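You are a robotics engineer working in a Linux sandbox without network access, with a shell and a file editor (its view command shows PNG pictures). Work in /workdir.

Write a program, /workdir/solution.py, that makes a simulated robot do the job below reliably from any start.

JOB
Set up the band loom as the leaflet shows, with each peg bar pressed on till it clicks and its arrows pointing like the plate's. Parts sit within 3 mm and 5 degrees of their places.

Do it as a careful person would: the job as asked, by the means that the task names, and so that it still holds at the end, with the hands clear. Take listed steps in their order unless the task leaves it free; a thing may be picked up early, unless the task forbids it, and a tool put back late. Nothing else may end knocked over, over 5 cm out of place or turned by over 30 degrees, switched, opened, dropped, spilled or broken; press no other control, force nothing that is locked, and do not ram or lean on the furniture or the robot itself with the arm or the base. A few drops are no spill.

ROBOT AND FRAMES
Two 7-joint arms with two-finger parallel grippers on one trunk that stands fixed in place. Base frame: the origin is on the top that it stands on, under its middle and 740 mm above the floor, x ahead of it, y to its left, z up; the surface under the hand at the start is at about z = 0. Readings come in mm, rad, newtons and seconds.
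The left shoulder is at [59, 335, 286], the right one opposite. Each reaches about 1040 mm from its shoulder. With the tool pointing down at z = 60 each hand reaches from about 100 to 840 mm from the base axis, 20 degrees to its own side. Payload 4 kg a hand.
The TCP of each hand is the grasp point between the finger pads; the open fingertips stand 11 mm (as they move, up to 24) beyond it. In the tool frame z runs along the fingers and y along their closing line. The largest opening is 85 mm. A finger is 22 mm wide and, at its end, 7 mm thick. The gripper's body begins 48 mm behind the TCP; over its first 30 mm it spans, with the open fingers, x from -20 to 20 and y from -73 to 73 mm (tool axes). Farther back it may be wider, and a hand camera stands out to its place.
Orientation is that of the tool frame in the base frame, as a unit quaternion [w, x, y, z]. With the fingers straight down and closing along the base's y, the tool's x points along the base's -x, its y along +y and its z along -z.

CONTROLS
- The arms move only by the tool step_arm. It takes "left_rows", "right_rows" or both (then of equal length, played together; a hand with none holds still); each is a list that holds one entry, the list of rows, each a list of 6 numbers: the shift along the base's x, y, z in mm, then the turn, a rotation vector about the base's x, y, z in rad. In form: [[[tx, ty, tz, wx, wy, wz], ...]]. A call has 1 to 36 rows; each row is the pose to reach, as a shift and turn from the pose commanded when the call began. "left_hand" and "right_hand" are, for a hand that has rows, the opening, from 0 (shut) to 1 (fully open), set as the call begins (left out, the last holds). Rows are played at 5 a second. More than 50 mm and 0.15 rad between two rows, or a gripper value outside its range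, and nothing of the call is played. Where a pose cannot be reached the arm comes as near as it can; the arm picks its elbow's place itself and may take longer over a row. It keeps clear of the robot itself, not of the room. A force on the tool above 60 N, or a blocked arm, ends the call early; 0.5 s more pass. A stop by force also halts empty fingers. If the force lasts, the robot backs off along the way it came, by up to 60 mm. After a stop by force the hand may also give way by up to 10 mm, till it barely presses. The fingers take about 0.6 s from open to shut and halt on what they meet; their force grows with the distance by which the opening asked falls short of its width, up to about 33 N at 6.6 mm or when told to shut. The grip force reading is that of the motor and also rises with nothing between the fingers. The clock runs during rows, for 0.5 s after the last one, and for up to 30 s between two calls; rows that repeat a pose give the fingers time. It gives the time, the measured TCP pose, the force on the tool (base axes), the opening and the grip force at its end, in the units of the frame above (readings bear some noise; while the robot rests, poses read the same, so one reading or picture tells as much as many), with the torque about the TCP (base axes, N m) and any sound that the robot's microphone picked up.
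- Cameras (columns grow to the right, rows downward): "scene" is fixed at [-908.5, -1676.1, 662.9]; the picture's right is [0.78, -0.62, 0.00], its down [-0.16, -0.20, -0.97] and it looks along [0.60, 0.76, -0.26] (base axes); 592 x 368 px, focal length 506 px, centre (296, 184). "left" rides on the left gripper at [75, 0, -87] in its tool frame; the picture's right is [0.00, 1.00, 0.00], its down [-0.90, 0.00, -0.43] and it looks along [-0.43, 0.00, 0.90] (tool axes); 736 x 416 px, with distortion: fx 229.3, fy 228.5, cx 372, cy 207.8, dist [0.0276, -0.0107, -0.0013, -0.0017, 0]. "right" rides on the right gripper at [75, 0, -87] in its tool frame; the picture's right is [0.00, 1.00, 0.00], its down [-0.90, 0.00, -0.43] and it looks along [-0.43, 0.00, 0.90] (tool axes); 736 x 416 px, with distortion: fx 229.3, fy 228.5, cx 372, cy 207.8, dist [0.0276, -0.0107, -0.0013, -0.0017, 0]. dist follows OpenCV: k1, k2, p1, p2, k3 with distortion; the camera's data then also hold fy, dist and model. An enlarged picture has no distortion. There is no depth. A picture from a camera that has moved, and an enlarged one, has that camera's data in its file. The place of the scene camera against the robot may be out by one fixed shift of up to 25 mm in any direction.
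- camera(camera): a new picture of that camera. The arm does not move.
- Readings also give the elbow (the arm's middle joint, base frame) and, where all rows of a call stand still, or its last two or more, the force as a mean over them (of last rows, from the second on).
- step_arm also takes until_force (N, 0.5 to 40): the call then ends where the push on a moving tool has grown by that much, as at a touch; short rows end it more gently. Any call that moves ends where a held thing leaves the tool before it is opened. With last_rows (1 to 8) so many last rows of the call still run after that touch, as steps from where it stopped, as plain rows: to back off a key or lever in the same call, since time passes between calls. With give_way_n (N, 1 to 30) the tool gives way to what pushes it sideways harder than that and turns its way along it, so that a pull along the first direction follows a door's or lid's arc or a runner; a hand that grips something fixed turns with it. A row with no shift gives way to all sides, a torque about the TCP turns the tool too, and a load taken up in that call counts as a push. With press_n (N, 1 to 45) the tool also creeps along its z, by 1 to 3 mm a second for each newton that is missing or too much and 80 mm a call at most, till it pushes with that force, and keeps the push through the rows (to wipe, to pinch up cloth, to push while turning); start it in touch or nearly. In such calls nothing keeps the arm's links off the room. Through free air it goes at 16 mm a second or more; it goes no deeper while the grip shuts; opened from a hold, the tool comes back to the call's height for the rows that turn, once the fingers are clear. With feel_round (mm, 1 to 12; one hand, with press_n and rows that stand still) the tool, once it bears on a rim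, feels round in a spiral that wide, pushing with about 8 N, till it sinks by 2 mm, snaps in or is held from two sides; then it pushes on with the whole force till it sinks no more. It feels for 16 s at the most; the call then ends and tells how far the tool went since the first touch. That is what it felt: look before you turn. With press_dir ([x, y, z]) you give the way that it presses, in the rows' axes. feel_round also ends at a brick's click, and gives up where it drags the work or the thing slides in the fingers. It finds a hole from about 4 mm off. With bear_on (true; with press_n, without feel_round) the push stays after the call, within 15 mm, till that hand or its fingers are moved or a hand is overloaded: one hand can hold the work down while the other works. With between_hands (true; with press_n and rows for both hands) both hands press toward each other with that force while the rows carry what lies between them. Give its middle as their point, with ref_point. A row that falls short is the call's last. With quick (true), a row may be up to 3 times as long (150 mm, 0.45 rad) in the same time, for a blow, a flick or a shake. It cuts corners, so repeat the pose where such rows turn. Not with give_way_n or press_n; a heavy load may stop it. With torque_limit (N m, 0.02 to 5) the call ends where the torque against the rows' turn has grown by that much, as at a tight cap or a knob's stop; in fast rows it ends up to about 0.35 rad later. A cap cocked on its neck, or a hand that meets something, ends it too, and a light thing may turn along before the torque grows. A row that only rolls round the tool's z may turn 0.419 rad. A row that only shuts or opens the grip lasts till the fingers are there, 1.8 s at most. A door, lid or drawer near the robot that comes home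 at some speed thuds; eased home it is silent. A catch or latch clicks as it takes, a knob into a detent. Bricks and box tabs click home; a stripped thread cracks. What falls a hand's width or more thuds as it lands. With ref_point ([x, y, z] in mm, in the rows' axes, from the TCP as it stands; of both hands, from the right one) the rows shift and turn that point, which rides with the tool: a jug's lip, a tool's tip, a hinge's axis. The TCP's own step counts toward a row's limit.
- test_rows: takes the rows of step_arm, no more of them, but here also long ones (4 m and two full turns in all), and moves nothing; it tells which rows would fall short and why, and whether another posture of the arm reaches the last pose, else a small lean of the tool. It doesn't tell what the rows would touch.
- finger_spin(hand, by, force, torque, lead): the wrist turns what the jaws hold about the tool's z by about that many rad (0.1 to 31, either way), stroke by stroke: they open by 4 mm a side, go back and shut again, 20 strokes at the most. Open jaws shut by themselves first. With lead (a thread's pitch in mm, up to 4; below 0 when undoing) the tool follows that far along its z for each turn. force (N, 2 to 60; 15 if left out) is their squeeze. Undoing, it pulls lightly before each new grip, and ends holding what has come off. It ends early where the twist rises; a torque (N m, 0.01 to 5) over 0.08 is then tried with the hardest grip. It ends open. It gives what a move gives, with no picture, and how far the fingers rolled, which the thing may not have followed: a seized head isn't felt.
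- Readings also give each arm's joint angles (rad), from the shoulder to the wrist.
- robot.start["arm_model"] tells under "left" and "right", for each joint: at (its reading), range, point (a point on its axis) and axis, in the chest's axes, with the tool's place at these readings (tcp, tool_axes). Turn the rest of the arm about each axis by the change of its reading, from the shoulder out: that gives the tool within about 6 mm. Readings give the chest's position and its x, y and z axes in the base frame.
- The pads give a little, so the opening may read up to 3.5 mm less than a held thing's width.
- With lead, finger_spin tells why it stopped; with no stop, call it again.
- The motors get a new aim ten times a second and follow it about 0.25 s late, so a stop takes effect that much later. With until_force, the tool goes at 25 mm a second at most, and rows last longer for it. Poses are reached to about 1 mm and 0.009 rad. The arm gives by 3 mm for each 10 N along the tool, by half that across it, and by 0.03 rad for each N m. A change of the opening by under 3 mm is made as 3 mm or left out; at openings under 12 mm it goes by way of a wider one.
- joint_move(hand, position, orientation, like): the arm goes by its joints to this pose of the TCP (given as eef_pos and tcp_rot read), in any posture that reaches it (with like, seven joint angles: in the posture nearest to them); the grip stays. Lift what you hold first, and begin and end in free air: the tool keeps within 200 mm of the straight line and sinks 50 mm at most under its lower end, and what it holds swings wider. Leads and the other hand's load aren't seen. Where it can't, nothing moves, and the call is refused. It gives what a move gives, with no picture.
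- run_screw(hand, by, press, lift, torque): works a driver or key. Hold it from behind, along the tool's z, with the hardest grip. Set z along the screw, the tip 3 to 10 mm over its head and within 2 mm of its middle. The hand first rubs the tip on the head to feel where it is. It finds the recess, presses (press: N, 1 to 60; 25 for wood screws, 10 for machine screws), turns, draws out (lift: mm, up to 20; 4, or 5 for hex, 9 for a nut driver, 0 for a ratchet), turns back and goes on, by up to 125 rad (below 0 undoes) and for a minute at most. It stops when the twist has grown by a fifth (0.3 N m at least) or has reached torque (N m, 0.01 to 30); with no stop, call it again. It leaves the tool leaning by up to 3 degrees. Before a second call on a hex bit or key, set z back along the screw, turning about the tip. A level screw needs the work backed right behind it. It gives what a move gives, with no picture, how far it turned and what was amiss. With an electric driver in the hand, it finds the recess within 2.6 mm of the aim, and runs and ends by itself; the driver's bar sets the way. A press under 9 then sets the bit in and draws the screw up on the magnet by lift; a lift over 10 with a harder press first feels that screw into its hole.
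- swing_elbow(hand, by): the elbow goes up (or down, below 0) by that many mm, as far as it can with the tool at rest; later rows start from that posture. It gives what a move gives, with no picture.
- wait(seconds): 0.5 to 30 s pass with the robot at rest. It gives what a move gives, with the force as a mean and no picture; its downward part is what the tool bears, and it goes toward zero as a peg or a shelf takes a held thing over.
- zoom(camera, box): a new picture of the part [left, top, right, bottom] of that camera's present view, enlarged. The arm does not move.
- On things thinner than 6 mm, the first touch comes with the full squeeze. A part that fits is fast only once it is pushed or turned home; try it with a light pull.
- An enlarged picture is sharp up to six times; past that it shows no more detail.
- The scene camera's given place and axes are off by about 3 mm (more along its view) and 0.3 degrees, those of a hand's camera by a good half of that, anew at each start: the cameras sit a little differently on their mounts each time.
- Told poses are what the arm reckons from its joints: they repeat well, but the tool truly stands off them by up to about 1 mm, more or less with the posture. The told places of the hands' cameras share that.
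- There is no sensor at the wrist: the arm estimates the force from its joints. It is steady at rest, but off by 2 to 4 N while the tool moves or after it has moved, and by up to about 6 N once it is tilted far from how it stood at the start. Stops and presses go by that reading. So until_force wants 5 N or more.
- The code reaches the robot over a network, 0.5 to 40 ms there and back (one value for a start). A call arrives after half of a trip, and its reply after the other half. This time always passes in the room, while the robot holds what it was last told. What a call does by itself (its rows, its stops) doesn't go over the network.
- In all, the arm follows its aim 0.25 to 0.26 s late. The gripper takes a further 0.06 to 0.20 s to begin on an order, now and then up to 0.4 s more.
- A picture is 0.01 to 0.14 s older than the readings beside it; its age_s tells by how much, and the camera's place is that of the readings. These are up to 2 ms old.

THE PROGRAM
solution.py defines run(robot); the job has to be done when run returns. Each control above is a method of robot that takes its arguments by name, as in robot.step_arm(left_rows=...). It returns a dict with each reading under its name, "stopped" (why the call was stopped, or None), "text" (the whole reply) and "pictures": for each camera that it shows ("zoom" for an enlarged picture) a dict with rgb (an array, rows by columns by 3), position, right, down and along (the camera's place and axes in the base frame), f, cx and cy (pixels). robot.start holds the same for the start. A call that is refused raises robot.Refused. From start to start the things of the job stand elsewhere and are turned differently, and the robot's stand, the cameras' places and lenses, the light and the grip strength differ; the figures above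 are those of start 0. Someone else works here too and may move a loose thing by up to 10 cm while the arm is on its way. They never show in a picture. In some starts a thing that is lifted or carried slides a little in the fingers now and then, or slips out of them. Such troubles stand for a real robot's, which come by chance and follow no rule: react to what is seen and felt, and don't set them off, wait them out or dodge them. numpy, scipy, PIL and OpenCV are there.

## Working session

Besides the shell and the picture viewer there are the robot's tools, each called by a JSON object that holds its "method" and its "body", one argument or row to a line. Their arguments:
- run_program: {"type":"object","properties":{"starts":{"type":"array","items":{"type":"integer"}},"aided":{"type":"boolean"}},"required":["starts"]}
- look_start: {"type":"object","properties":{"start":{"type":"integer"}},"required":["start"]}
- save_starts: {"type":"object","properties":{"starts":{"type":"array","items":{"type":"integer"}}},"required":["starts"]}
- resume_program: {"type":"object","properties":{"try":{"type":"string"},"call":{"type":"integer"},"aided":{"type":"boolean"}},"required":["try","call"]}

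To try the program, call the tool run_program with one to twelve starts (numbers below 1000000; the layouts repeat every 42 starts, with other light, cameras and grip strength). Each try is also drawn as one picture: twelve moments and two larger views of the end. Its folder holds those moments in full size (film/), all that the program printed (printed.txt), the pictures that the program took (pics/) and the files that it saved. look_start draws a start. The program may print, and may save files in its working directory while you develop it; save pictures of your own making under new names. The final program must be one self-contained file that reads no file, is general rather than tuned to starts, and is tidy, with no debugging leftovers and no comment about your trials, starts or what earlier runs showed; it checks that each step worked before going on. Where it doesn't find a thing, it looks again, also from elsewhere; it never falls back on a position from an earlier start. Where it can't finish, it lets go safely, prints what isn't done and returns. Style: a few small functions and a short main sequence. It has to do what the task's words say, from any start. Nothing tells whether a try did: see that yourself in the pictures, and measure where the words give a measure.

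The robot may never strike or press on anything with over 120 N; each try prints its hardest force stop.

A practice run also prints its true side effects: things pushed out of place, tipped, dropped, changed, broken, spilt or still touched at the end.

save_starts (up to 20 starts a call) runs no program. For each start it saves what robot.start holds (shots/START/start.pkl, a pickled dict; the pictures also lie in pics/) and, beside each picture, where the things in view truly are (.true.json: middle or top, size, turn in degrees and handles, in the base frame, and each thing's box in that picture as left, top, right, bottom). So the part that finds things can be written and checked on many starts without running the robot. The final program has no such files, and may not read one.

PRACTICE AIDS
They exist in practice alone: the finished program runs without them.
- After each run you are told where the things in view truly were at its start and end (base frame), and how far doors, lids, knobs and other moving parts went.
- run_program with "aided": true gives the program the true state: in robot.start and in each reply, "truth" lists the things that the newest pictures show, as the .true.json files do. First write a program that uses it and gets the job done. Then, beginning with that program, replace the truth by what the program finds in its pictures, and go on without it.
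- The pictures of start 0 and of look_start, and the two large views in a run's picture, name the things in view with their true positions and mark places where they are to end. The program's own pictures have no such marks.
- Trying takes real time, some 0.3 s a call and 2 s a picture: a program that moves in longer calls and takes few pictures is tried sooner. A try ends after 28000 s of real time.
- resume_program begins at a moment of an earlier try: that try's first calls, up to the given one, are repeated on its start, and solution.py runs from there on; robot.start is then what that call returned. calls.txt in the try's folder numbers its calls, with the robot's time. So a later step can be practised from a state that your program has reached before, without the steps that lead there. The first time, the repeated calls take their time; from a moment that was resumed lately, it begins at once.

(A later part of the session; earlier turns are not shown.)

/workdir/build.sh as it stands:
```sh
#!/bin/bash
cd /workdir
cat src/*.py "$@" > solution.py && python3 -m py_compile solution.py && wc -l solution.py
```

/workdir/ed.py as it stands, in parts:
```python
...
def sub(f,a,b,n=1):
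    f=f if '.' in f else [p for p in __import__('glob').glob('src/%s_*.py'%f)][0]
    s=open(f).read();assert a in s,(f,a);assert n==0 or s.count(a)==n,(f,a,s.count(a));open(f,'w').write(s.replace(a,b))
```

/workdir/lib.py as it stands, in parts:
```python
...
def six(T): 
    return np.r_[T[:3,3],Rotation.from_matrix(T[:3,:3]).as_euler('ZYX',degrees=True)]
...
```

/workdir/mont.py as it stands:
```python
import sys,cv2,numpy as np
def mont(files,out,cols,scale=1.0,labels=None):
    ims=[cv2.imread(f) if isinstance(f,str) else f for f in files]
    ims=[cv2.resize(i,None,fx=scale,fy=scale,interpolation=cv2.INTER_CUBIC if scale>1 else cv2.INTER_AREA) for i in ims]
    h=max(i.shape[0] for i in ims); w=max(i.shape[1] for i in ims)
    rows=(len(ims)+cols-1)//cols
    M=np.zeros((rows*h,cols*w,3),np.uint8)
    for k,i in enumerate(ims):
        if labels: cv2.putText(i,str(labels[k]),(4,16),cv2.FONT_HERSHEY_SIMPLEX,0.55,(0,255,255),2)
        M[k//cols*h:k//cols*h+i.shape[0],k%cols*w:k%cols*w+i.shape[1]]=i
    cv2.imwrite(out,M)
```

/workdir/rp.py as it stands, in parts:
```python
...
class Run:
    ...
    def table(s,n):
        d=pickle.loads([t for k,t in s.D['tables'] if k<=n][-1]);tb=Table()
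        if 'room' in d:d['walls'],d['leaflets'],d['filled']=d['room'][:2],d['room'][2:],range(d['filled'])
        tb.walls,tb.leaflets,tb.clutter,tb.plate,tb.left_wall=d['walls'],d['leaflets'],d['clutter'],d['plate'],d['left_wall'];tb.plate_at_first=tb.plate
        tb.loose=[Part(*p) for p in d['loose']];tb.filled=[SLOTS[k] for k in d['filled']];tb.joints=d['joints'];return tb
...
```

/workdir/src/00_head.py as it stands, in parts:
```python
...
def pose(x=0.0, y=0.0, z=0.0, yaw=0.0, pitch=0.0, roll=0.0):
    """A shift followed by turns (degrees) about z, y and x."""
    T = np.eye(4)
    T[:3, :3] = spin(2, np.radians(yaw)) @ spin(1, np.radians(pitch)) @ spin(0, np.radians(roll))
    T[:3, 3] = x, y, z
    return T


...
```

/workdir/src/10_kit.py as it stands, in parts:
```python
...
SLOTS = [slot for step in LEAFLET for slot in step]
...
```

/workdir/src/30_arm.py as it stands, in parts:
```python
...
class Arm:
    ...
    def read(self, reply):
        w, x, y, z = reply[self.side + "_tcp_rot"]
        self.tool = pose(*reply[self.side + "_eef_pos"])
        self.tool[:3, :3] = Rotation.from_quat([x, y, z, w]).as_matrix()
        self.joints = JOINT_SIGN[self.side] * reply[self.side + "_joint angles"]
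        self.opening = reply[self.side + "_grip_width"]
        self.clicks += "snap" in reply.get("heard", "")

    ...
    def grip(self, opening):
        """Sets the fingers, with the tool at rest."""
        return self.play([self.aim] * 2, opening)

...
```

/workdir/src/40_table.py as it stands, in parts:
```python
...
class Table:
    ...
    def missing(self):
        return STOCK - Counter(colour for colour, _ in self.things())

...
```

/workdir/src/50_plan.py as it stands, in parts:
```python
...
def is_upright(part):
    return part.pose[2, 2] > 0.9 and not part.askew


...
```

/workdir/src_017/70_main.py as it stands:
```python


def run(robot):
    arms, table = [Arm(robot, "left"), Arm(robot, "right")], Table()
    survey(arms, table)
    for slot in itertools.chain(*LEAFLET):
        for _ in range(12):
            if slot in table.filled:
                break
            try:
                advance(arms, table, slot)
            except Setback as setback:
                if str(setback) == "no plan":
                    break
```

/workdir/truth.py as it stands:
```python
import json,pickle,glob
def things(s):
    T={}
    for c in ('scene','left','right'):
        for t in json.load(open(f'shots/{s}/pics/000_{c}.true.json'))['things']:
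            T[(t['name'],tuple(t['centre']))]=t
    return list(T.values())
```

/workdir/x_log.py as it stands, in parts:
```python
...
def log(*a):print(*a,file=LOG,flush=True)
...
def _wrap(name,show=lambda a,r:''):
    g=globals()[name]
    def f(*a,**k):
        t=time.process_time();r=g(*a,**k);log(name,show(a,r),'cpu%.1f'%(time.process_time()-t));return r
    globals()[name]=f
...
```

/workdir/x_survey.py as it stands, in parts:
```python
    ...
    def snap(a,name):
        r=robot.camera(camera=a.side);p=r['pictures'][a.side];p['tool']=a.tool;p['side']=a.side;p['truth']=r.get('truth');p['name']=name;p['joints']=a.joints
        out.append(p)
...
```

```bash
cd /workdir && cat src/50_plan.py
```

```text
# ---------------------------------------------------------------- planning

HOVER = 60.0        # how far from a grip or a place the hand stops to look
FLIP = 65           # turned this far, a lying bar drops onto its underside when let go
TIP_GAP = 2.0       # between the fingertips and what a part stands on


@dataclass(eq=False)
class Grip:
    tool: np.ndarray    # in the part's frame
    width: float
    opening: float      # before the grip and after it
    cost: float = 0.0
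    slack: float = 3.0  # how far the shut fingers may be from the width


@dataclass(eq=False)
class Move:
    """A part is taken with a grip, let go at a pose, and then rests at a pose."""
    arm: Arm
    part: Part
    grip: Grip
    release: np.ndarray
    rest: np.ndarray
    slot: Slot | None       # None for a free spot on the table
    cost: float


def is_upright(part):
    return part.pose[2, 2] > 0.9 and not part.askew


def pinch(part, frame, width, tilt, play=14, aside=0.0, tip_z=None):
    """Two grips, one for each camera side, along the y of a level frame and leaning toward its x."""
    lean = np.radians(tilt)
    tip_z = TIP_GAP + 11 * abs(np.sin(lean)) if tip_z is None else tip_z
    tips = frame @ pose(aside, 0, tip_z, pitch=tilt)
    return [Grip(inv(part.pose) @ tips @ pose(z=fingertip(width), yaw=yaw) @ DOWN, width, min(width + play, 85), abs(lean))
            for yaw in (0, 180)]


def placing_grips(part):
    """Upright grips from above, with which a part can go straight to its slot."""
    if not is_upright(part):
        return []
    if part.colour in PEGS:
        return pinch(part, part.pose, 16, 0, tip_z=3.0)
    if part.colour == "orange":
        return pinch(part, part.pose, 12, 0)
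    return pinch(part, part.pose, 54, 0, tip_z=10.0)


def lying_frame(part):
    """A level frame on the edge over which a lying bar stands up, with x toward its pegs."""
    pegs, across = part.pose[:3, 2], part.pose[:3, 1]
    edge = part.pose[:3, 3] - 8 * across * np.sign(across[2])
    return pose(*edge[:2], yaw=np.degrees(np.arctan2(pegs[1], pegs[0])))


def flipping_grips(part):
    """Grips on the ends of a lying bar, as deep as the table allows before and after the flip."""
    grips = []
    for tilt in (10, 20, 30, 40):
        a, b = np.radians([tilt, FLIP - tilt])
        back, aside = np.linalg.solve([[np.cos(a), -np.sin(a)], [np.cos(b), np.sin(b)]], TIP_GAP + 11 * np.sin([a, b]))
        for grip in pinch(part, lying_frame(part), 20 * PEGS[part.colour] - 1, tilt, 12,
                          back * np.sin(a) + aside * np.cos(a), back * np.cos(a) - aside * np.sin(a)):
            grip.cost = abs(tilt - 28) / 25
            grips.append(grip)
    return grips


def jaws_clear(tips, opening, blocks):
    """Whether both fingers and the space between them are free of obstacles."""
    balls = [ball for ball in hand_balls(opening) if ball[2] > -20]
    balls += [(x, y, fingertip(opening) - 3.5, 3.5) for x in (-7.5, 7.5) for y in np.linspace(-opening, opening, 9) / 2]
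    tool, balls = tips @ pose(z=fingertip(opening)) @ DOWN, np.array(balls)
    return clearance(apply(tool, balls[:, :3])[None], balls[:, 3], blocks)[0] > 1.5


def shifting_grips(table, part):
    """Any grips that will do to carry a part to a better spot, each as deep as its neighbours allow."""
    points, grips = apply(part.pose, bulk(part.colour)), []
    blocks = [b for b in table.obstacles(part) if b is TABLE or clearance(part.centre[None, None], 90, [b]) < 0]
    for turn, x, tilt in itertools.product((0, 90, 22, -22, 45, -45), (0, 15, -15, 30, -30), (0, 15, -15, 30, -30, 42, -42)):
        frame = pose(*part.centre[:2], yaw=heading(part.pose) + turn) @ pose(x)
        lowest = points[:, 2].min() + TIP_GAP + 11 * abs(np.sin(np.radians(tilt)))
        for z, play in itertools.product(np.arange(lowest, points[:, 2].max(), 2), (14, 7)):
            local = apply(inv(frame @ pose(z=z, pitch=tilt)), points)
            held = local[(np.abs(local[:, 0]) < 11) & (local[:, 2] > 0)]
            if len(held) < 20 or min(np.ptp(held[:, 0]) / 2, held[:, 2].max()) < 4 or np.ptp(held[:, 1]) > 80:
                break
            width, middle = np.ptp(held[:, 1]), frame @ pose(y=(held[:, 1].min() + held[:, 1].max()) / 2)
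            if jaws_clear(middle @ pose(z=z, pitch=tilt), min(width + play, 85), blocks):
                for grip in pinch(part, middle, width, tilt, play, tip_z=z):
                    grip.cost += abs(x) / 20 + abs(turn) % 90 / 20 + (z - lowest) / 6 + (14 + width - grip.opening) / 7
                    grip.slack = 85
                    grips.append(grip)
                break
    return grips


def approach(tool, shares=(1, 0.7, 0.45, 0.25, 0.1, 0)):
    """Poses from the hover down to a tool pose, or to each of several."""
    back = UP - tool[..., :3, 2]
    back *= HOVER / norm(back, axis=-1, keepdims=True)
    return np.stack([shifted(tool, share * back) for share in shares], -3)


def effort(start, postures):
    """How much it costs to go to these postures; infinite where one can't be held."""
    slack = np.minimum(postures - JOINT_LOW, JOINT_HIGH - postures).min(-1)
    cost = 0.5 * norm(postures - start, axis=-1) + 0.5 * np.abs(postures[..., 2]) + 4 * np.maximum(0.2 - slack, 0)
    return np.where(slack > 0, cost, np.inf)


def stances(side, start, tools, opening, blocks, margin=1.5, extra=0.0):
    """Yields cost, index and hover posture of the tool poses that the arm can go down to, cheapest first."""
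    ends = inverse(side, approach(tools, (1, 0))[:, None], np.array(SWINGS)[:, None])
    costs = np.where(within_limits(ends[:, :, 1]), effort(start, ends[:, :, 0]), np.inf) + np.reshape(extra, (-1, 1))
    hand, ready = hand_balls(opening), []
    for k in np.argsort(costs.min(1))[:np.isfinite(costs.min(1)).sum()]:
        while ready and ready[0][0] <= costs[k].min():
            yield heapq.heappop(ready)
        if (clearance(apply(approach(tools[k]), hand[:, :3]), hand[:, 3], blocks) < [8] + [margin] * 5).any():
            continue
        swings = np.flatnonzero(np.isfinite(costs[k]))
        room = clearance(*robot_balls(side, ends[k, swings].reshape(-1, 7), hand[-1:]), blocks).reshape(-1, 2).min(1)
        totals = costs[k, swings] + np.where(room > 10, np.maximum(40 - room, 0) / 12, np.inf)
        if np.isfinite(totals.min()):
            heapq.heappush(ready, (totals.min(), k, ends[k, swings[totals.argmin()], 0]))
    yield from sorted(ready)


def free_spots(table, part, keep_from, count=24):
    """Places on the table with their costs; those near a part and the plate, with room around, are cheap."""
    grid = [(x, table.plate[1, 3] + y) for x in range(130, 620, 25) for y in range(-375, 500, 25)]
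    spots = np.c_[np.vstack([part.centre[:2], grid]), np.full(len(grid) + 1, 15.0)]
    blocks = [b for b in table.obstacles(part) if b is not TABLE]
    blocks += [b for slot in LEAFLET[-1] for b in part_blocks(slot.colour, table.plate @ slot.place)]
    blocks += [block(pose(*place), (0, 0, 0), 110) for place in keep_from]
    room = clearance(spots[:, None], 0, blocks) - np.ptp(CORNERS[part.colour][:, 0]) / 2
    far_from_all = clearance(spots[:, None] + 60 * UP, 0, table.fixtures())
    cost = (norm(spots - table.plate[:3, 3], axis=1) + norm(spots - part.centre, axis=1)) / 400
    cost += np.maximum(30 - room, 0) / 40 + np.maximum(140 - far_from_all, 0) / 60
    chosen = []
    for k in np.argsort(cost):
        if len(chosen) < count and room[k] > 5 and all(norm(spots[k] - spots[j]) > 45 for j in chosen):
            chosen.append(k)
    return zip(spots[chosen], cost[chosen]), blocks


def table_goals(table, part, flip=False, keep_from=()):
    """Poses at the release and at rest, and costs, that put a part on a free spot."""
    if flip:
        on_edge = inv(lying_frame(part)) @ part.pose
        release, rest = (pose(8, z=z, pitch=-turn) @ on_edge for turn, z in ((FLIP, 1), (90, 0)))
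    else:
        rest = shifted(part.pose, -np.r_[part.centre[:2], apply(part.pose, CORNERS[part.colour])[:, 2].min()])
        release = shifted(rest, UP)
    spots, blocks = free_spots(table, part, keep_from)
    goals = [(pose(x, y, yaw=yaw), cost + table.failures((x, y, 25), 35)) for (x, y, _), cost in spots
             for yaw in range(0, 360, 30)]
    balls = np.vstack([load_balls(part.colour, T) for T in (release, rest)])
    return [(T @ release, T @ rest, cost) for T, cost in goals
            if clearance(apply(T, balls[:, :3])[None], balls[:, 3], blocks)[0] > 14]


def moves(arms, table, part, grips, goals, slot=None):
    """Yields the ways to take a part to the goals, cheapest first."""
    def picks(arm, blocks):
        for grip in grips:
            tool = part.pose @ grip.tool
            for cost, _, posture in stances(arm.side, arm.joints, tool[None], grip.opening, blocks):
                yield cost + grip.cost + 3 * sum(max(gap(tool, failed)) < 12 for failed in table.failed), grip, posture

    def ends(arm, blocks, cost, grip, posture):
        releases, rests, costs = map(np.array, zip(*goals))
        for total, k, _ in stances(arm.side, posture, releases @ grip.tool, release_opening(grip, slot), blocks,
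                                   0.0 if slot else 1.5, cost + costs):
            yield Move(arm, part, grip, releases[k], rests[k], slot, total)

    ways = []
    for arm in arms if goals else ():
        blocks = np.array(table.obstacles(part) + other_arm(arms, arm))
        ways += [ends(arm, blocks, *pick) for pick in sorted(picks(arm, blocks), key=lambda pick: pick[0])[:8]]
    return heapq.merge(*ways, key=lambda move: move.cost)


def release_opening(grip, slot):
    """Among the rows of pegs the fingers may only just let go."""
    return grip.width + 4 if slot else grip.opening


def parked(side):
    """The posture in which an arm waits, high above the table."""
    return np.array([0, -0.15, 0, 1.15, 0, 1.8, 1.57 if side == "left" else -1.57])


def other_arm(arms, arm):
    other = arms[arms[0] is arm]
    return other.blocks(parked(other.side))


def varied(moves):
    """Leaves out the moves that end much like an earlier one."""
    ends = []
    for move in itertools.islice(moves, 1500):
        alike = [turn for far, turn in (gap(move.rest, end) for end in ends) if far < 30]
        if len(alike) < 3 and min(alike, default=180) > 40:
            ends.append(move.rest)
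            yield move


def plan(arms, table, part, slot, steps):
    """The first of at most so many moves that bring a part to its slot, with the cost of all; or None."""
    goal = table.plate @ slot.place
    direct = next(moves(arms, table, part, placing_grips(part), [(goal, goal, 0)], slot), None)
    if direct or steps == 1:
        return direct
    flip, found = steps == 2 and not is_upright(part), []
    grips = flipping_grips(part) if flip else shifting_grips(table, part)
    for k, move in enumerate(varied(moves(arms, table, part, grips, table_goals(table, part, flip)))):
        if k >= (24 if not found else 8 if steps == 2 else 3):
            break
        before, part.pose = part.pose, move.rest
        following = plan(arms, table, part, slot, steps - 1)
        part.pose = before
        if following:
            move.cost += following.cost + (following.arm is not move.arm)
            found.append(move)
    return min(found, key=lambda move: move.cost, default=None)


def can_reach(arms, table, slot, margin=0.0):
    """Whether some arm could hold a part in its slot, if no loose part were in the way."""
    part, blocks = Part(slot.colour, table.plate @ slot.place), [TABLE] + table.fixtures()
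    balls = load_balls(part.colour, part.pose)
    return clearance(balls[None, :, :3], balls[:, 3], blocks[1:])[0] > margin and any(
        True for arm in arms for grip in placing_grips(part)
        for _ in stances(arm.side, arm.joints, (part.pose @ grip.tool)[None], release_opening(grip, slot),
                         blocks + other_arm(arms, arm), min(margin, 2)))


def direct_moves(arms, table, slots):
    """Yields first moves that lead to filling one of the slots, the simplest first."""
    def order(part):
        return table.failures(part.centre, 40) // 2, not is_upright(part), norm(part.centre - table.plate[:3, 3])

    slots = [slot for slot in slots if can_reach(arms, table, slot)]
    for slot, steps in itertools.product(slots, (2, 3)):
        for part in sorted(table.loose, key=order):
            if part.colour == slot.colour and not part.askew and (move := plan(arms, table, part, slot, steps)):
                yield move


def clearing_moves(arms, table, parts, keep_from=()):
    """Yields moves that just take one of the parts to a free spot."""
    for part in parts:
        goals = table_goals(table, part, keep_from=keep_from)
        yield from itertools.islice(moves(arms, table, part, shifting_grips(table, part), goals), 1)


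def next_move(arms, table, slots):
    """Fetches what lies askew, else works toward the slots, else clears what may be in the way; or None."""
    colours = {slot.colour for slot in slots}
    wanted = [part.centre for part in table.loose if part.colour in colours]
    wanted += [(table.plate @ slot.place)[:3, 3] for slot in slots]
    in_the_way = [part for part in table.loose if any(0 < norm(part.centre - place) < 130 for place in wanted)]
    return next(itertools.chain(clearing_moves(arms, table, [part for part in table.loose if part.askew]),
                                direct_moves(arms, table, slots), clearing_moves(arms, table, in_the_way, wanted)), None)


def roomy_places(arms, table, slots):
    """Yields poses of the plate, close to its first one, at which all the slots can be reached."""
    trial = copy.copy(table)
    others = table.fixtures() + [b for part in table.loose for b in part_blocks(part.colour, part.pose)]
    slides = itertools.product(range(-42, 43, 6), range(-42, 43, 6), (0, 10, -10, 20, -20))
    for x, y, yaw in sorted(slides, key=lambda slide: norm(slide) + abs(slide[2]) / 2):
        trial.plate = shifted(table.plate_at_first @ pose(yaw=yaw), (x, y, 0))
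        rim = apply(trial.plate, bulk("plate")[::9])
        if (np.hypot(x, y) < 43 and clearance(rim[None], 0, others)[0] > 4
                and all(can_reach(arms, trial, slot, 6) for slot in slots)):
            yield trial.plate
```

```bash
cd /workdir && cat src/60_act.py src/70_main.py
```

```text
# ---------------------------------------------------------------- getting about

def stopovers(side, start, goal, count):
    """Postures through which an arm may go: above both ends of its way, and scattered toward its parking place."""
    ends, random = np.array([start, goal]), np.random.default_rng(0)
    above = [inverse(side, shifted(forward(side, ends)[0], by * UP), ends[:, 2]) for by in (50, 130, 260)]
    scattered = [ends + share * (parked(side) - ends) * (random.random((2, 7)) < 0.6) + random.normal(0, 0.25, (2, 7))
                 for share in np.linspace(0.1, 1, count)]
    stops = np.vstack(above + scattered + [parked(side)])
    return stops[within_limits(stops)]


def find_way(start, goal, stops, is_free):
    """The shortest free joint path to a goal by way of some of the stops, or None."""
    stops = np.vstack([start, goal, stops])
    lengths = norm(stops[:, None] - stops, axis=2) + 0.2
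    queue, reached = [(0.0, 0.0, (0,))], set()
    while queue:
        _, gone, path = heapq.heappop(queue)
        here = path[-1]
        if here in reached or here and not is_free(joint_line(*stops[list(path[-2:])])):
            continue
        if here == 1:
            return joint_line(*stops[list(path)])
        reached.add(here)
        for k, length in enumerate(lengths[here]):
            heapq.heappush(queue, (gone + length + lengths[k, 1], gone + length, path + (k,)))
    return None


def travel(arms, table, arm, posture, opening=None, then=()):
    """Moves an arm to a posture along a clear way."""
    other = arms[arms[0] is arm]
    hand = np.vstack([hand_balls(width) for width in {arm.opening, opening or arm.opening}])
    if arm.load:
        hand = np.vstack([hand, load_balls(arm.load.colour, arm.in_hand)])
    blocks = table.obstacles(arm.load) + other.blocks(other.posture())
    start, floor = arm.posture(), [block(pose(), (3000, 3000, 30))]

    def room(path):
        return clearance(*robot_balls(arm.side, path, hand), blocks + floor)

    ends = np.array([start, posture])
    places, leeway = forward(arm.side, ends)[0][:, :3, 3], np.minimum(room(ends), 20) - 2

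    def is_free(path, allowance=0.0):
        """Near its ends a way may be as tight as they are; farther on it has to be wider."""
        away = norm(forward(arm.side, path)[0][:, None, :3, 3] - places, axis=2)
        needed = np.minimum((leeway + away / 12).min(1), 20) - allowance
        return all((room(path[k::4]) > needed[k::4]).all() for k in (3, 1) if k < len(path))

    def is_safe(path, descent):
        inside = within_limits(np.vstack([path[-1:], descent]), 0.08).all() and within_limits(path, 0.15).all()
        arm_room = clearance(*robot_balls(arm.side, descent, hand_balls(85)[-1:]), blocks)
        return inside and is_free(joint_line(*path), 5) and arm_room.min() > 5

    for count, allowance in ((40, 0), (150, 6)):
        stops = stopovers(arm.side, start, posture, count)
        way = find_way(start, posture, stops[room(stops) > 10], lambda path: is_free(path, allowance))
        if way is not None:
            return check(arm.follow(way, is_safe, then, opening))
    raise Setback("there is no clear way")


def park(arms, table, arm):
    if gap(arm.tool, forward(arm.side, parked(arm.side)[None])[0][0])[0] > 30:
        travel(arms, table, arm, parked(arm.side))


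def go_over(arms, table, choice, tools, opening, margin=1.5, but=None):
    """Parks one arm and brings the other, out of a choice, to the hover of one of the tool poses; gives that arm."""
    options = [(cost, k, posture, arm) for arm in choice for cost, k, posture in itertools.islice(
        stances(arm.side, arm.posture(), np.array(tools), opening, table.obstacles(but) + other_arm(arms, arm), margin), 1)]
    if not options:
        raise Setback("the place is out of reach")
    _, k, posture, arm = min(options, key=lambda option: option[0])
    park(arms, table, arms[arms[0] is arm])
    travel(arms, table, arm, posture, None if arm.load else opening, approach(tools[k]))
    arm.hover = arm.aim
    return arm


def check(trouble):
    if trouble:
        raise Setback(trouble.split(";")[0])


# ---------------------------------------------------------------- looking round

def station(x, y, yaw, z=330):
    return pose(x, y, z, yaw=yaw) @ DOWN


def views(arms, table, place, heights, span=None):
    """Yields pictures of a place from three sides: enlarged ones if a span is given."""
    for bearing in (180, 60, 300):
        foot = pose(*place[:2], yaw=bearing) @ pose(105)
        tools = [foot @ pose(z=z, yaw=turn) @ pose(-75) @ DOWN for turn in (0, 45, -45, 90, -90) for z in heights]
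        with suppress(Setback):
            arm = go_over(arms, table, arms, tools, 85)
            yield arm.look(place, span) if span else arm.look()


def look_round(arm, table):
    """A wide picture, followed by enlarged ones of the parts in it that are new."""
    shot = arm.look()
    table.hide_filled(shot)
    table.forget(shot)
    for colour in STOCK:
        for _, contour in blobs(shot, colour):
            place = shot.locate(contour.mean(0), 10)
            if table.missing()[colour] and table.near(colour, place, 25) is None:
                table.note(arm.look(place, 110))
    return shot


def look_for_askew(arms, table, shot, colour):
    """Takes a closer look at a patch of colour that no known part explains."""
    mask = table.unexplained(shot, colour)
    if mask is not None:
        shots = views(arms, table, shot.locate(np.argwhere(mask).mean(0)[::-1], 20), (90, 150), 75)
        pairs = [(shot, mask) for shot in shots if (mask := table.unexplained(shot, colour)) is not None]
        if len(pairs) > 1 and (part := identify_askew(*zip(*pairs), colour)).score > 0.55:
            table.add_askew(part)


def search(arms, table, near):
    """Looks from above a place, and then from ever more places till all parts are found."""
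    places = [(x, table.plate[1, 3] + y) for x in (200, 420) for y in (-400, -130, 130, 400)]
    places = [near[:2]] + sorted(places, key=lambda place: norm(place - near[:2]))
    for yaws, (x, y) in itertools.product([(180, 135, -135, 90, -90), (0, 45, -45)], places):
        with suppress(Setback):
            tools = [station(np.clip(x, 200, 480), min(y, table.left_wall - 130), yaw, z) for yaw in yaws for z in (150, 220)]
            arm = go_over(arms, table, arms, tools, 85)
            look_round(arm, table)
            for colour, shot in [(colour, arm.look()) for colour in table.missing()]:
                look_for_askew(arms, table, shot, colour)
            if not table.missing():
                return


def see_plate(shot, table):
    """The plate's pose as a wide picture shows it, or None if it is not about where it was."""
    table.hide_filled(shot)
    T, agreed = shot.fit(SHAPES["plate"], "plate", table.plate, NEARLY_LEVEL, (12, 8, 5, 3, 3))
    if agreed < 0.5:
        return None
    table.plate = levelled(T)
    return T


def locate_plate(arms, table):
    shots = []
    for shot in views(arms, table, table.plate[:3, 3], (170, 230)):
        if see_plate(copy.deepcopy(shot), table) is not None:
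            return
        shots.append(shot)
    found = find_plate(shots) if shots else None
    check(found is None and "the plate is not seen")
    table.plate = found


def reassess(arms, table):
    """Finds out how things stand after a setback."""
    near = table.doubt
    locate_plate(arms, table)
    search(arms, table, near)
    table.doubt = None


def side_wall(table, shots):
    table.left_wall = find_wall(shots, 1, 400)
    return block(pose(0, table.left_wall + 500), (3000, 500, 2000))


def survey(arms, table):
    """Finds the walls, the leaflets, the plate, the parts and whatever else stands about."""
    (left, right), shots = arms, []
    for arm in arms:
        goal = station(370, SHOULDER[arm.side][1], -90 if arm is left else 90)
        check(arm.set_joints(inverse(arm.side, goal, 0.0), goal))
        shots.append(look_round(arm, table))
    table.walls = [side_wall(table, shots), block(pose(1000), (700, 3000, 255))]
    tour = [(right, -50), (left, 50)] + [(left, table.left_wall - 200)] * int(table.left_wall > 630)
    for k, (arm, y) in enumerate(tour + [(right, 150), (left, -150)]):
        if k < len(tour) or table.plate is None:
            park(arms, table, right if arm is left else left)
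            travel(arms, table, arm, inverse(arm.side, station(370, y, -90 if arm is left else 90), 0.0))
            shots.append(look_round(arm, table))
            table.plate = table.plate_at_first = find_plate(shots)
    check(table.plate is None and "the plate is not found")
    back = find_wall(shots, 0, table.plate[0, 3] + 260)
    table.walls = [side_wall(table, shots), block(pose(back + 500), (500, 3000, 2000))]
    table.leaflets = find_leaflets(shots, back)
    if table.missing():
        search(arms, table, table.plate[:3, 3])
    table.clutter = find_clutter(shots, table.obstacles()[1:])
    table.doubt = None


# ---------------------------------------------------------------- handling parts

def lies_as_expected(arm, table, part):
    """Looks at a part from close by and brings its pose up to date."""
    expected, part.grain = part.pose, np.inf
    if part not in table.note(arm.look(part.centre)):
        table.lose(part)
        raise Setback("the part is not where it was")
    if not is_upright(part) and gap(part.pose, expected)[1] > 160:
        part.pose = part.pose @ pose(yaw=180)
    far, turn = gap(part.pose, expected)
    return far < 8 and turn < 12


def clasp(arm, tool, grip):
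    """Goes down to a tool pose and shuts the fingers on what is there."""
    line = list(approach(tool))
    check(arm.play(line[:4]))
    check(arm.play(line[-1:], step=5, until_force=10) or arm.grip(0))
    check((arm.opening < 3 or abs(arm.opening - grip.width) > grip.slack) and "the grip missed")


def take(arms, table, move):
    """Grips a part and lifts it; not if it turns out to lie otherwise than was thought."""
    arm, part, grip = move.arm, move.part, move.grip
    go_over(arms, table, [arm], [part.pose @ grip.tool], grip.opening, but=part)
    if not (part.askew or lies_as_expected(arm, table, part)):
        return False
    clasp(arm, part.pose @ grip.tool, grip)
    held, planned = inv(arm.tool) @ part.pose, inv(grip.tool)
    arm.load, arm.in_hand = part, shifted(planned, (held - planned)[:3, 3] * (1, 0, 1))
    check(arm.play(list(approach(arm.aim)[::-1])))
    return True


def let_go(arm, opening):
    """Opens the fingers and draws the hand back."""
    arm.load = None
    arm.grip(opening)
    check(arm.play(list(approach(arm.aim)[::-1])))


def put_down(arms, table, move, release):
    """Sets the held part down on the table."""
    arm, line = move.arm, list(approach(release @ move.grip.tool))
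    go_over(arms, table, [arm], line[-1:], move.grip.opening, but=move.part)
    check(arm.play(line[:3]))
    arm.play(line[-1:], step=5, until_force=8)
    check(arm.opening < 3 and "the part has slipped out")
    landed = arm.tool[2, 3] < line[-1][2, 3] + 6
    let_go(arm, move.grip.opening)
    return landed


def sits_in_hand(arm, table, grip):
    """Whether the part is still between the fingers as it was gripped."""
    colour, expected = arm.load.colour, arm.tool @ arm.in_hand
    shot = arm.look(Part(colour, expected).centre, 55, hide_load=False)
    table.hide_filled(shot, [colour])
    if colour in PEGS:      # a bar's far half lies in the shadow of the fingers
        shot.draw([cuboid((-80, 4), (-30, 30), (-10, 30))], arm.tool, shot.hidden)
    T, agreed = shot.fit(SHAPES[colour], colour, expected, IN_HAND, (24, 12, 6, 4), arm.tool[:3, :3])
    return abs(arm.opening - grip.width) < grip.slack and agreed > 0.45 and gap(T, expected)[0] < 2.5


def press_home(arm, goal):
    """Lowers the held part and pushes it in, feeling round if it catches; tells whether it is home."""
    is_bar, clicks = arm.load.colour in PEGS, arm.clicks
    force = 30 if is_bar else 10

    def is_home():
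        return arm.clicks > clicks if is_bar else arm.tool[2, 3] < goal[2, 3] + 3

    arm.play([goal], step=3, until_force=8)
    for options in ({"press_n": force}, {"press_n": force + 8, "feel_round": 3}):
        if arm.tool[2, 3] < goal[2, 3] + 14 and arm.opening > 3:
            arm.play([arm.aim] * 5, **options)
        if is_home():
            return True
    return False


def sits_in_slot(shot, table, slot):
    expected = table.plate @ slot.place
    for other in table.filled:
        if other is not slot and other.colour == slot.colour:
            shot.draw(SHAPES[slot.colour], table.plate @ other.place, shot.hidden)
    T, agreed = shot.fit(SHAPES[slot.colour], slot.colour, expected, reaches=(10, 6, 4, 3))
    far, turn = gap(T, expected)
    return agreed > 0.4 and far < 2.5 and turn < 4


def seat(arms, table, move):
    """Brings the held part to its slot, presses it home and looks whether it sits there."""
    arm, slot, opening = move.arm, move.slot, release_opening(move.grip, move.slot)
    go_over(arms, table, [arm], [move.release @ move.grip.tool], opening, 0.0, move.part)
    for height in (30, 18):
        plate = see_plate(arm.look(), table)
        check(plate is None and "the plate is not where it was")
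        goal = plate @ slot.place @ inv(arm.in_hand)
        check(arm.play([shifted(goal, z * UP) for z in (arm.tool[2, 3] - goal[2, 3], height, height)]))
        if height == 30:
            check(not sits_in_hand(arm, table, move.grip) and "the part has slid in the fingers")
    check(not press_home(arm, goal) and "the part does not go in")
    table.loose.remove(move.part)
    table.filled.append(slot)
    let_go(arm, opening)
    if see_plate(arm.look(), table) is None or not sits_in_slot(arm.look((table.plate @ slot.place)[:3, 3]), table, slot):
        table.filled.remove(slot)
        raise Setback("the part is not seen in its place")


def free_hand(arms, table, move):
    """After a setback, puts the held part back where it lay, or else lowers it where it is."""
    arm, part = move.arm, move.part
    if arm.load is None:
        arm.grip(move.grip.opening)
        return arm.back_off()
    arm.grip(0)
    arm.back_off()
    with suppress(Setback):
        check(arm.opening < 3 and "the part has slipped out")
        return put_down(arms, table, move, shifted(part.pose, UP))
    table.lose(part, arm.tool[:3, 3])
    above, arm.load = arm.aim, None
    if arm.opening > 3:
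        arm.play([shifted(above, (30 - above[2, 3]) * UP)], step=5, until_force=8)
    arm.grip(move.grip.opening)
    return arm.play([above])


def make_move(arms, table, move):
    """Carries out one move; whatever happens, the hand is empty and clear afterwards."""
    part, tool = move.part, move.part.pose @ move.grip.tool
    try:
        if not take(arms, table, move):
            return
        if move.slot:
            return seat(arms, table, move)
        landed = put_down(arms, table, move, move.release)
        part.pose = move.rest
        if part.askew or not landed:
            table.lose(part)
    except Setback:
        table.failed += [tool] + [move.release @ move.grip.tool] * (move.arm.load is part and not move.slot)
        table.doubt = move.arm.tool[:3, 3]
        free_hand(arms, table, move)
        if part.askew:
            table.lose(part, table.doubt)
        raise


def slide_plate(arms, table, slots):
    """Slides the plate a little, by one of its bars, to where the slots can be reached; tells whether it did."""
    bars = sorted((slot for slot in table.filled if slot.colour in PEGS), key=lambda slot: norm(slot.place[:2, 3]))
    for goal, bar, arm in itertools.product(itertools.islice(roomy_places(arms, table, slots), 3), bars, arms):
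        for grip in pinch(Part(bar.colour, np.eye(4)), np.eye(4), 16, 0, 5, tip_z=3.0):
            tools = np.array([plate @ bar.place @ grip.tool for plate in (table.plate, goal)])
            blocks = table.fixtures() + other_arm(arms, arm)
            if len(list(stances(arm.side, arm.joints, tools, grip.opening, blocks))) == 2:
                go_over(arms, table, [arm], tools[:1], grip.opening, 0.0, bar)
                plate, table.doubt = see_plate(arm.look(), table), goal[:3, 3]
                check(plate is None and "the plate is not where it was")
                try:
                    clasp(arm, plate @ bar.place @ grip.tool, grip)
                    arm.play([goal @ inv(table.plate) @ arm.aim], step=5, until_force=20)
                    table.plate = levelled(arm.tool @ inv(bar.place @ grip.tool))
                finally:
                    let_go(arm, grip.opening)
                return True
    return False


# ---------------------------------------------------------------- the job

def advance(arms, table, slots):
    """Does one thing toward filling the slots; tells whether there was anything to do."""
    if table.doubt is not None:
        reassess(arms, table)
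    elif move := next_move(arms, table, slots):
        make_move(arms, table, move)
    else:
        return not all(can_reach(arms, table, slot, 6) for slot in slots) and slide_plate(arms, table, slots)
    return True


def fill(arms, table, step):
    """Works on one step of the leaflet; tells whether it got done."""
    stuck = 0
    for _ in range(12 * len(step) + 12):
        slots = [slot for slot in step if slot not in table.filled]
        if not slots or stuck > 2:
            break
        try:
            if not advance(arms, table, slots):
                stuck, table.doubt = stuck + 1, table.plate[:3, 3]
        except Setback as setback:
            print("Setback:", setback)
    return all(slot in table.filled for slot in step)


def inspect(arms, table):
    """Looks the loom over from three sides and notes the slots that turn out to be bare."""
    bare = {slot: [] for slot in table.filled}
    for shot in views(arms, table, table.plate[:3, 3], (170, 230)):
        for slot, pixels in bare.items():
            there = shot.draw(SHAPES[slot.colour], table.plate @ slot.place) > shot.hidden
            pixels.extend(np.isin(shot.labels[there], (WOOD, PLATE)))
    table.filled = [slot for slot, pixels in bare.items() if 2 * sum(pixels) <= len(pixels)]
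    if len(table.filled) < len(bare):
        table.doubt = table.plate[:3, 3]


def run(robot):
    arms, table = [Arm(robot, "left"), Arm(robot, "right")], Table()
    try:
        survey(arms, table)
        for _ in range(2):
            if len(table.filled) < len(SLOTS) and all(fill(arms, table, step) for step in LEAFLET):
                inspect(arms, table)
    except Setback as setback:
        print("Stopped:", setback)
    for arm in arms:
        with suppress(Setback):
            park(arms, table, arm)
    undone = Counter(slot.colour for slot in SLOTS if slot not in table.filled)
    print(f"Not in place: {dict(undone)}" if undone else "The loom is set up.")
```

```bash
cd /workdir && cat x_log.py && cat sim.py && cat rp.py && cat lg && cat ed.py
```

```text
# ======== dev only
import pickle,time,traceback,os
np.set_printoptions(precision=2,suppress=True,linewidth=200)
LOG=open('log.txt','w');DATA={'shots':[],'tables':[]};NPIC=[0];NCALL=[0];TRUTH=[None]
def log(*a):print(*a,file=LOG,flush=True)
def six(T):return np.r_[T[:3,3],Rotation.from_matrix(T[:3,:3]).as_euler('ZYX',degrees=True)]
class Spy:
    def __init__(s,r):s._r=r;s.start=r.start;s.Refused=r.Refused
    def __getattr__(s,n):
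        def f(**k):
            NCALL[0]+=1
            r=getattr(s._r,n)(**k);TRUTH[0]=r.get('truth',TRUTH[0])
            side=k.get('hand') or k.get('camera') or ('left' if 'left_rows' in k else 'right')
            if n in('camera','zoom'):NPIC[0]=r;return r
            o={a:b for a,b in k.items() if 'rows' not in a and a not in('position','orientation','like','hand')}
            rows=k.get(side+'_rows',[[]])[0]
            extra={a:b for a,b in r.items() if not a.startswith(('left','right','chest','stopped')) and a not in('t','stopped','text','pictures','truth')}
            log(f"  #{NCALL[0]} t{r['t']:.1f} {n[:5]} {side[0]} n{len(rows)}",{a:round(b,2) if isinstance(b,float) else b for a,b in o.items()} or'',np.array(r[side+'_eef_pos']),'F',np.array(r[side+'_wrist_force']),'w',r[side+'_grip_width'],r[side+'_grasp_force'],(r['stopped'] or'').replace('the force on the tool changed by as much as was asked','TOUCH')[:200].split('; the commanded')[0],extra or'')
            return r
        return f
def _wrap(name,show=lambda a,r:''):
    g=globals()[name]
    def f(*a,**k):
        t=time.process_time();r=g(*a,**k);log(name,show(a,r),'cpu%.1f'%(time.process_time()-t));return r
    globals()[name]=f
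_look=Arm.look
def look(s,at=None,*a,**k):
    sh=_look(s,at,*a,**k);sh.n=NCALL[0]
    p=NPIC[0]['pictures'][s.side if at is None else 'zoom'];d=change(s.aim,s.tool);log('   pic',sh.n,'err',d[:3],np.degrees(d[3:]))
    DATA['shots'].append(dict(n=sh.n,side=s.side,tool=s.tool,opening=s.opening,mount=s.mount,wood=s.wood,truth=NPIC[0].get('truth'),fits=[],pic={k:v for k,v in p.items() if k!='rgb'},png=cv2.imencode('.png',np.ascontiguousarray(p['rgb']))[1]))
    sh.rec=DATA['shots'][-1];return sh
Arm.look=look
_fit=Shot.fit
def fit(s,shape,colour,T,freedom=ON_TABLE,*a,**k):
    r=_fit(s,shape,colour,T,freedom,*a,**k)
    if freedom is not ON_TABLE and hasattr(s,'rec'):
        s.rec['fits'].append((colour,T,r[0],r[1]));log('   fit',s.n,colour,'d',six(inv(T)@r[0]),'agr%.2f'%r[1])
    return r
Shot.fit=fit
_note=Table.note
def note(s,shot):
    old={p:p.pose for p in s.loose};r=_note(s,shot)
    shot.rec['fits']+=[(p.colour,p.pose,p.pose,p.score) for p in r]
    log('   note',shot.n,[(p.colour,p.centre[:2].round().tolist(),round(float(p.score),2),np.round(gap(old[p],p.pose),1).tolist() if p in old else'new') for p in r],[('GONE',p.colour) for p in old if p not in s.loose] or'');return r
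Table.note=note
_play=Arm.play
def play(s,poses,*a,**k):
    r=_play(s,poses,*a,**k);d=change(poses[-1],s.tool)
    log('        err',d[:3],np.degrees(d[3:]),'q',s.joints.round(1));return r
Arm.play=play
_take=take
def take(arms,table,part,move):
    kind='SEAT' if move.slot else 'FLIP' if move.rest[2,2]>.9 and not is_upright(part) else 'SHIFT'
    log('==',kind,part.colour,move.arm.side,six(part.pose).round(),'->',six(move.rest).round(),'tool',six(part.pose@move.grip.tool).round(),'cost%.1f'%move.cost,'filled',len(table.filled),'cpu%.0f'%time.process_time())
    DATA['tables'].append((NCALL[0],pickle.dumps(dict(room=table.room,clutter=table.clutter,plate=table.plate,left_wall=table.left_wall,loose=[(p.colour,p.pose) for p in table.loose],filled=len(table.filled),joints=[a.joints for a in arms]))))
    return _take(arms,table,part,move)
_advance=advance
def advance(*a):
    try:return _advance(*a)
    except Setback as e:log('!! SETBACK',str(e)[:100],[f.name for f in traceback.extract_tb(e.__traceback__)][2:]);raise
_search=search
def search(arms,table,near):
    m=table.missing()
    if m:log('!! SEARCH',dict(m),near.round())
    _search(arms,table,near)
    if m:log('!! SEARCH end',dict(table.missing()))
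_wrap('survey',lambda a,r:(six(a[1].plate),dict(a[1].missing()),len(a[1].clutter),a[1].left_wall))
_run=run
def run(robot):
    try:_run(Spy(robot))
    except BaseException as e:
        log(traceback.format_exc());print('EXC',repr(e))
    finally:pickle.dump(DATA,open('data.pkl','wb'))
from rp import *
from truth import things
import sys,traceback
COL={v:k for k,v in TN.items() if k not in('blue','yellow')}
def world(s):
    if s<6:
        R=Run('017_start%d'%s);tb=R.table(R.D['tables'][0][0]);return tb
    T=things(s);tb=Table();pl=[t for t in T if 'plate' in t['name']][0]
    tb.plate=tb.plate_at_first=pose(*pl['centre'][:2],yaw=pl['yaw']);cups=sorted([t for t in T if 'cup' in t['name']],key=lambda t:t['centre'][1])
    for t in T:
        P=pose(*t['centre'][:2],yaw=t['yaw'])
        if 'bar' in t['name']:tb.loose.append(Part(COL[t['name']],P@LYING[0] if t['tilt'] else P))
        if 'hook' in t['name']:tb.loose.append(Part('orange',P@pose(-27,-1)))
    for t,c in zip(cups,('blue','yellow')):tb.loose.append(Part(c,pose(*t['centre'][:2],yaw=t['yaw']+180)@pose(-5)))
    st=pickle.load(open(f'shots/{s}/start.pkl','rb'));shots=[]
    for side in('left','right'):
        p=st['pictures'][side];sh=Shot(p,camera_pose(p),wood_tint(p['rgb'][::-1][100:]));sh.draw(hand_shape(85),sh.camera@inv(NOM),sh.hidden);shots.append(sh)
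    back=find_wall(shots,0,tb.plate[0,3]+260);tb.left_wall=np.floor((tb.plate[1,3]+575)/50)*50-5
    if not 640<back<760:back=745
    tb.walls=[block(pose(0,tb.left_wall+500),(3000,500,2000)),block(pose(back+500),(500,3000,2000))]
    tb.leaflets=[b for b in find_leaflets(shots,back) if abs(block_corners(b)[:,1].mean()-tb.plate[1,3])<200][:1]
    tb.found=len(tb.leaflets)
    if not tb.leaflets:tb.leaflets=[block(pose(back-215,tb.plate[1,3],pitch=30)@pose(100,0,135),(100,226,185))]
    tb.clutter=[block(pose(350,tb.plate[1,3]-700),(220,250,55))]
    return tb
class Fake:
    Refused=KeyError
    def __init__(s):
        s.q={k:parked(k) for k in('left','right')};s.w={'left':85,'right':85};s.t=0;s.jm=0
        s.start=dict(s.reply(),pictures=pickle.load(open('shots/0/start.pkl','rb'))['pictures'])
    def reply(s):
        r={'stopped':None}
        for k,q in s.q.items():
            T=forward(k,q[None])[0][0];x,y,z,w=Rotation.from_matrix(T[:3,:3]).as_quat()
            r.update({k+'_eef_pos':T[:3,3],k+'_tcp_rot':[w,x,y,z],k+'_joint angles':JOINT_SIGN[k]*q,k+'_grip_width':s.w[k]})
        return r
    def step_arm(s,**o):
        k='left' if 'left_rows' in o else 'right';T=forward(k,s.q[k][None])[0][0];rows=o[k+'_rows'][0]
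        P=[shifted(twist(np.r_[0,0,0,r[3:]])@shifted(T,-T[:3,3]),T[:3,3]+r[:3]) for r in map(np.array,rows)]
        s.q[k]=predict(k,s.q[k],P+P[-1:])[-1];s.t+=len(rows)/5+.5
        if (np.abs(s.q[k])>(3.05,2.2,3.05,2.53,3.05,2.04,3.05)).any():print('LIMIT',s.q[k])
        if k+'_hand' in o:s.w[k]=max(85*o[k+'_hand'],s.width)
        return s.reply()
    def joint_move(s,hand,like,**o):
        q=JOINT_SIGN[hand]*np.array(like);s.t+=np.abs(q-s.q[hand]).max()/.35+.5;s.q[hand]=q;s.jm+=1;return s.reply()
Arm.look=lambda *a,**k:None
lies_as_expected=sits_in_hand=sits_in_slot=lambda *a:True
see_plate=lambda shot,table:table.plate
def press_home(arm,goal):arm.play([goal]);return True
def reassess(arms,table):table.doubt=None
_mm=make_move
def make_move(arms,table,move):
    arms[0].robot.width=move.grip.width
    OUT.append(('D' if move.slot else 'F' if is_upright(Part('pink',move.rest)) and not is_upright(move.part) else 'S'))
    try:_mm(arms,table,move)
    except Setback as e:OUT.append('[%s %s %s]'%(e,move.part.colour,move.part.centre[:2].round()));raise
_sp=slide_plate
def slide_plate(arms,table,slots):
    arms[0].robot.width=16;r=_sp(arms,table,slots);OUT.append('<slide %s %s>'%(r,(six(table.plate)-six(table.plate_at_first))[[0,1,3]].round()));return r
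import lib
lib.__dict__.update({k:globals()[k] for k in "lies_as_expected sits_in_hand sits_in_slot see_plate press_home reassess make_move slide_plate".split()})
def simulate(s):
    global OUT
    OUT=[];t0=time.process_time();tb=world(s);rob=Fake();rob.width=0;arms=[Arm(rob,'left'),Arm(rob,'right')]
    have=Counter(p.colour for p in tb.loose);steps=[]
    for step in LEAFLET:
        steps.append([])
        for sl in step:
            if have[sl.colour]:have[sl.colour]-=1;steps[-1].append(sl)
    import io,contextlib
    try:
        with contextlib.redirect_stdout(io.StringIO()) as f:ok=[fill(arms,tb,st) for st in steps]
    except Exception:return '%d %s'%(s,traceback.format_exc()[-400:])
    o=''.join(OUT).replace('FD','.')
    return '%d %s w%d l%s t%d jm%d cpu%d %s %s %s'%(s,'ok' if all(ok) else 'FAIL',tb.left_wall,getattr(tb,'found',''),rob.t,rob.jm,time.process_time()-t0,o[:300],[(p.colour,six(p.pose)[[0,1,3]].round().tolist()) for p in tb.loose] or '','LIMIT'*f.getvalue().count('LIMIT'))
if __name__=='__main__':
    from multiprocessing import Pool
    L=[int(a) for a in sys.argv[1:]] or range(42)
    with Pool(min(len(L),os.cpu_count())) as P:
        for r in P.imap(simulate,L):print(r,flush=True)
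from lib import *
class Run:
    def __init__(s,name):
        s.dir=glob.glob(f'/workdir/runs/{name}*')[0];s.D=pickle.load(open(s.dir+'/data.pkl','rb'));s.by={r['n']:r for r in s.D['shots']}
    def shot(s,n):
        r=s.by[n];p=dict(r['pic'],rgb=cv2.imdecode(r['png'],1));sh=Shot(p,r['camera'] if 'camera' in r else camera_pose(p)@r['mount'],r['wood'])
        sh.draw(hand_shape(r['opening']),r['tool'],sh.hidden);sh.draw(COLUMNS,np.eye(4),sh.hidden);sh.rec=r;sh.tool=r['tool'];return sh
    def view(s,n,k=1,hid=False):
        sh=s.shot(n);im=overlay(sh,[(SHAPES[c],T1) for c,T0,T1,q in sh.rec['fits']],k)
        if hid:cv2.drawContours(im,cv2.findContours(cv2.resize(sh.hidden,None,fx=k,fy=k),cv2.RETR_LIST,cv2.CHAIN_APPROX_NONE)[0],-1,(0,0,255),1)
        return im
    def table(s,n):
        d=pickle.loads([t for k,t in s.D['tables'] if k<=n][-1]);tb=Table()
        if 'room' in d:d['walls'],d['leaflets'],d['filled']=d['room'][:2],d['room'][2:],range(d['filled'])
        tb.walls,tb.leaflets,tb.clutter,tb.plate,tb.left_wall=d['walls'],d['leaflets'],d['clutter'],d['plate'],d['left_wall'];tb.plate_at_first=tb.plate
        tb.loose=[Part(*p) for p in d['loose']];tb.filled=[SLOTS[k] for k in d['filled']];tb.joints=d['joints'];return tb
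def show(name,ns,cols=2,scale=1,hid=True,out='v/a.png'):
    R=Run(name);mont([R.view(n,1,hid) for n in ns],out,cols,scale,ns)
PAL=np.array([(120,160,200),(255,255,255),(60,60,60),(0,255,0),(200,0,120),(180,100,255),(255,0,0),(0,255,255),(0,120,255),(160,160,0)],np.uint8)
#!/bin/bash
# lg RUN [grep -A n pattern | tail n]
f=$(ls -d /workdir/runs/$1*)/log.txt
grep -v '^        err\|^   pic\|^    \+[~^]' $f | cut -c1-${W:-190}
import os;os.chdir('/workdir')
def sub(f,a,b,n=1):
    f=f if '.' in f else [p for p in __import__('glob').glob('src/%s_*.py'%f)][0]
    s=open(f).read();assert a in s,(f,a);assert n==0 or s.count(a)==n,(f,a,s.count(a));open(f,'w').write(s.replace(a,b))
```

```bash
cd /workdir && cat lib.py | head -40 && python3 - <<'E'
from ed import *
sub('x_log.py',"mount=s.mount,","camera=sh.camera,")
a=open('x_log.py').read()
i=a.index("_take=take");j=a.index("_advance=advance")
a=a[:i]+'''def snap(arms,table):
    DATA['tables'].append((NCALL[0],pickle.dumps(dict(walls=table.walls,leaflets=table.leaflets,clutter=table.clutter,plate=table.plate,left_wall=table.left_wall,loose=[(p.colour,p.pose,p.score,p.grain,p.askew) for p in table.loose],filled=[SLOTS.index(s) for s in table.filled],joints=[a.joints for a in arms]))))
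_make_move=make_move
def make_move(arms,table,move):
    part=move.part
    kind='SEAT' if move.slot else 'FLIP' if move.rest[2,2]>.9 and not is_upright(part) and not part.askew else 'SHIFT'
    log('==',kind,part.colour,move.arm.side,six(part.pose).round(),'->',six(move.rest).round(),'tool',six(part.pose@move.grip.tool).round(),'cost%.1f'%move.cost,'filled',len(table.filled),'cpu%.0f'%time.process_time())
    snap(arms,table)
    return _make_move(arms,table,move)
_wrap('slide_plate',lambda a,r:('!!',r,six(a[1].plate)-six(a[1].plate_at_first)))
_wrap('sits_in_hand',lambda a,r:r)
_wrap('sits_in_slot',lambda a,r:r)
_wrap('inspect',lambda a,r:len(a[1].filled))
_wrap('identify_askew',lambda a,r:('!!',r.colour,six(r.pose),round(r.score,2)))
_wrap('next_move',lambda a,r:r is not None)
'''+a[j:]
a=a.replace("dict(a[1].missing()),len(a[1].clutter),a[1].left_wall))","dict(a[1].missing()),len(a[1].clutter),a[1].left_wall,snap(*a)))")
a=a.replace("    finally:pickle.dump(DATA,open('data.pkl','wb'))","    finally:log('cpu%.0f'%time.process_time());pickle.dump(DATA,open('data.pkl','wb'))")
open('x_log.py','w').write(a)
E
./build.sh x_log.py
```

```text
import glob,pickle,time,os
os.environ["OMP_NUM_THREADS"]=os.environ["OPENBLAS_NUM_THREADS"]="1"
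for f in sorted(glob.glob('/workdir/src/*.py')): exec(compile(open(f).read(),f,'exec'))
from mont import mont
np.set_printoptions(precision=2,suppress=True,linewidth=160)
def load(s): return pickle.load(open(f'/workdir/runs/010_start{s}/shots.pkl','rb'))
def overlay(shot,items=(),k=1,dbg=False,crop=None):
    im=cv2.resize(np.clip(shot.rgb,0,255).astype(np.uint8)[...,::-1],None,fx=k,fy=k,interpolation=cv2.INTER_CUBIC).copy()
    for shape,T in items:
        p,n=shot.outline(shape,T,3.0/k)
        for u in (shot.project(p)+.5)*k-.5: cv2.circle(im,tuple(np.round(u*16).astype(int).tolist()),8,(0,255,0),-1,cv2.LINE_AA,4)
    if crop is not None:
        c=((shot.project(crop[0][None])[0]+.5)*k).astype(int);h=crop[1]
        im=cv2.getRectSubPix(im,(2*h,2*h),(float(c[0]),float(c[1])))
    return im
def six(T): 
    return np.r_[T[:3,3],Rotation.from_matrix(T[:3,:3]).as_euler('ZYX',degrees=True)]
from scipy.optimize import least_squares
def handeye(S,side,shape=None,show=False):
    """multi-view reference: returns mount (camera frame), plate pose, residuals"""
    P=[p for p in S if p['side']==side];w=wood_tint(P[0]['rgb']);V=[]
    for p in P:
        t=[t for t in p['truth'] if t['name']=='loom plate']
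        if not t:continue
        sh=Shot(p,w,np.eye(4));T0=pose(*t[0]['centre'][:2],yaw=t[0]['yaw'])
        T,q=sh.fit(shape or SHAPES['plate'],'plate',T0,(20,20,20,.3,.3,.3),(8,5,3,3,3))
        if p['name']=='c':V.append((sh.camera,inv(sh.camera)@T,T0,q,sh.debug))
    if not V:return None
    def res(x):
        X=twist(x[:6]);Pl=pose(x[6],x[7],0,yaw=x[8])@np.eye(4)
        Pl=V[0][2]@Pl
        return np.r_[np.concatenate([change(Pl,c@X@m)*(1,1,1,150,150,150) for c,m,*_ in V]),x[:3]/10,x[3:6]*60]
    r=least_squares(res,np.zeros(9))
    return twist(r.x[:6]),V[0][2]@pose(r.x[6],r.x[7],0,yaw=r.x[8]),r,V,w
NOM=pose(75.1,-.09,-87.58,90,0,-25.48)
TN={'green':'short peg bar','purple':'medium peg bar','pink':'long peg bar','blue':'band cup','yellow':'band cup','orange':'band hook','plate':'loom plate'}
def shots_of(s,names='s'):
    S=load(s);out=[];W={};M={}
    for p in S:
        side=p['side']
1742 solution.py
```

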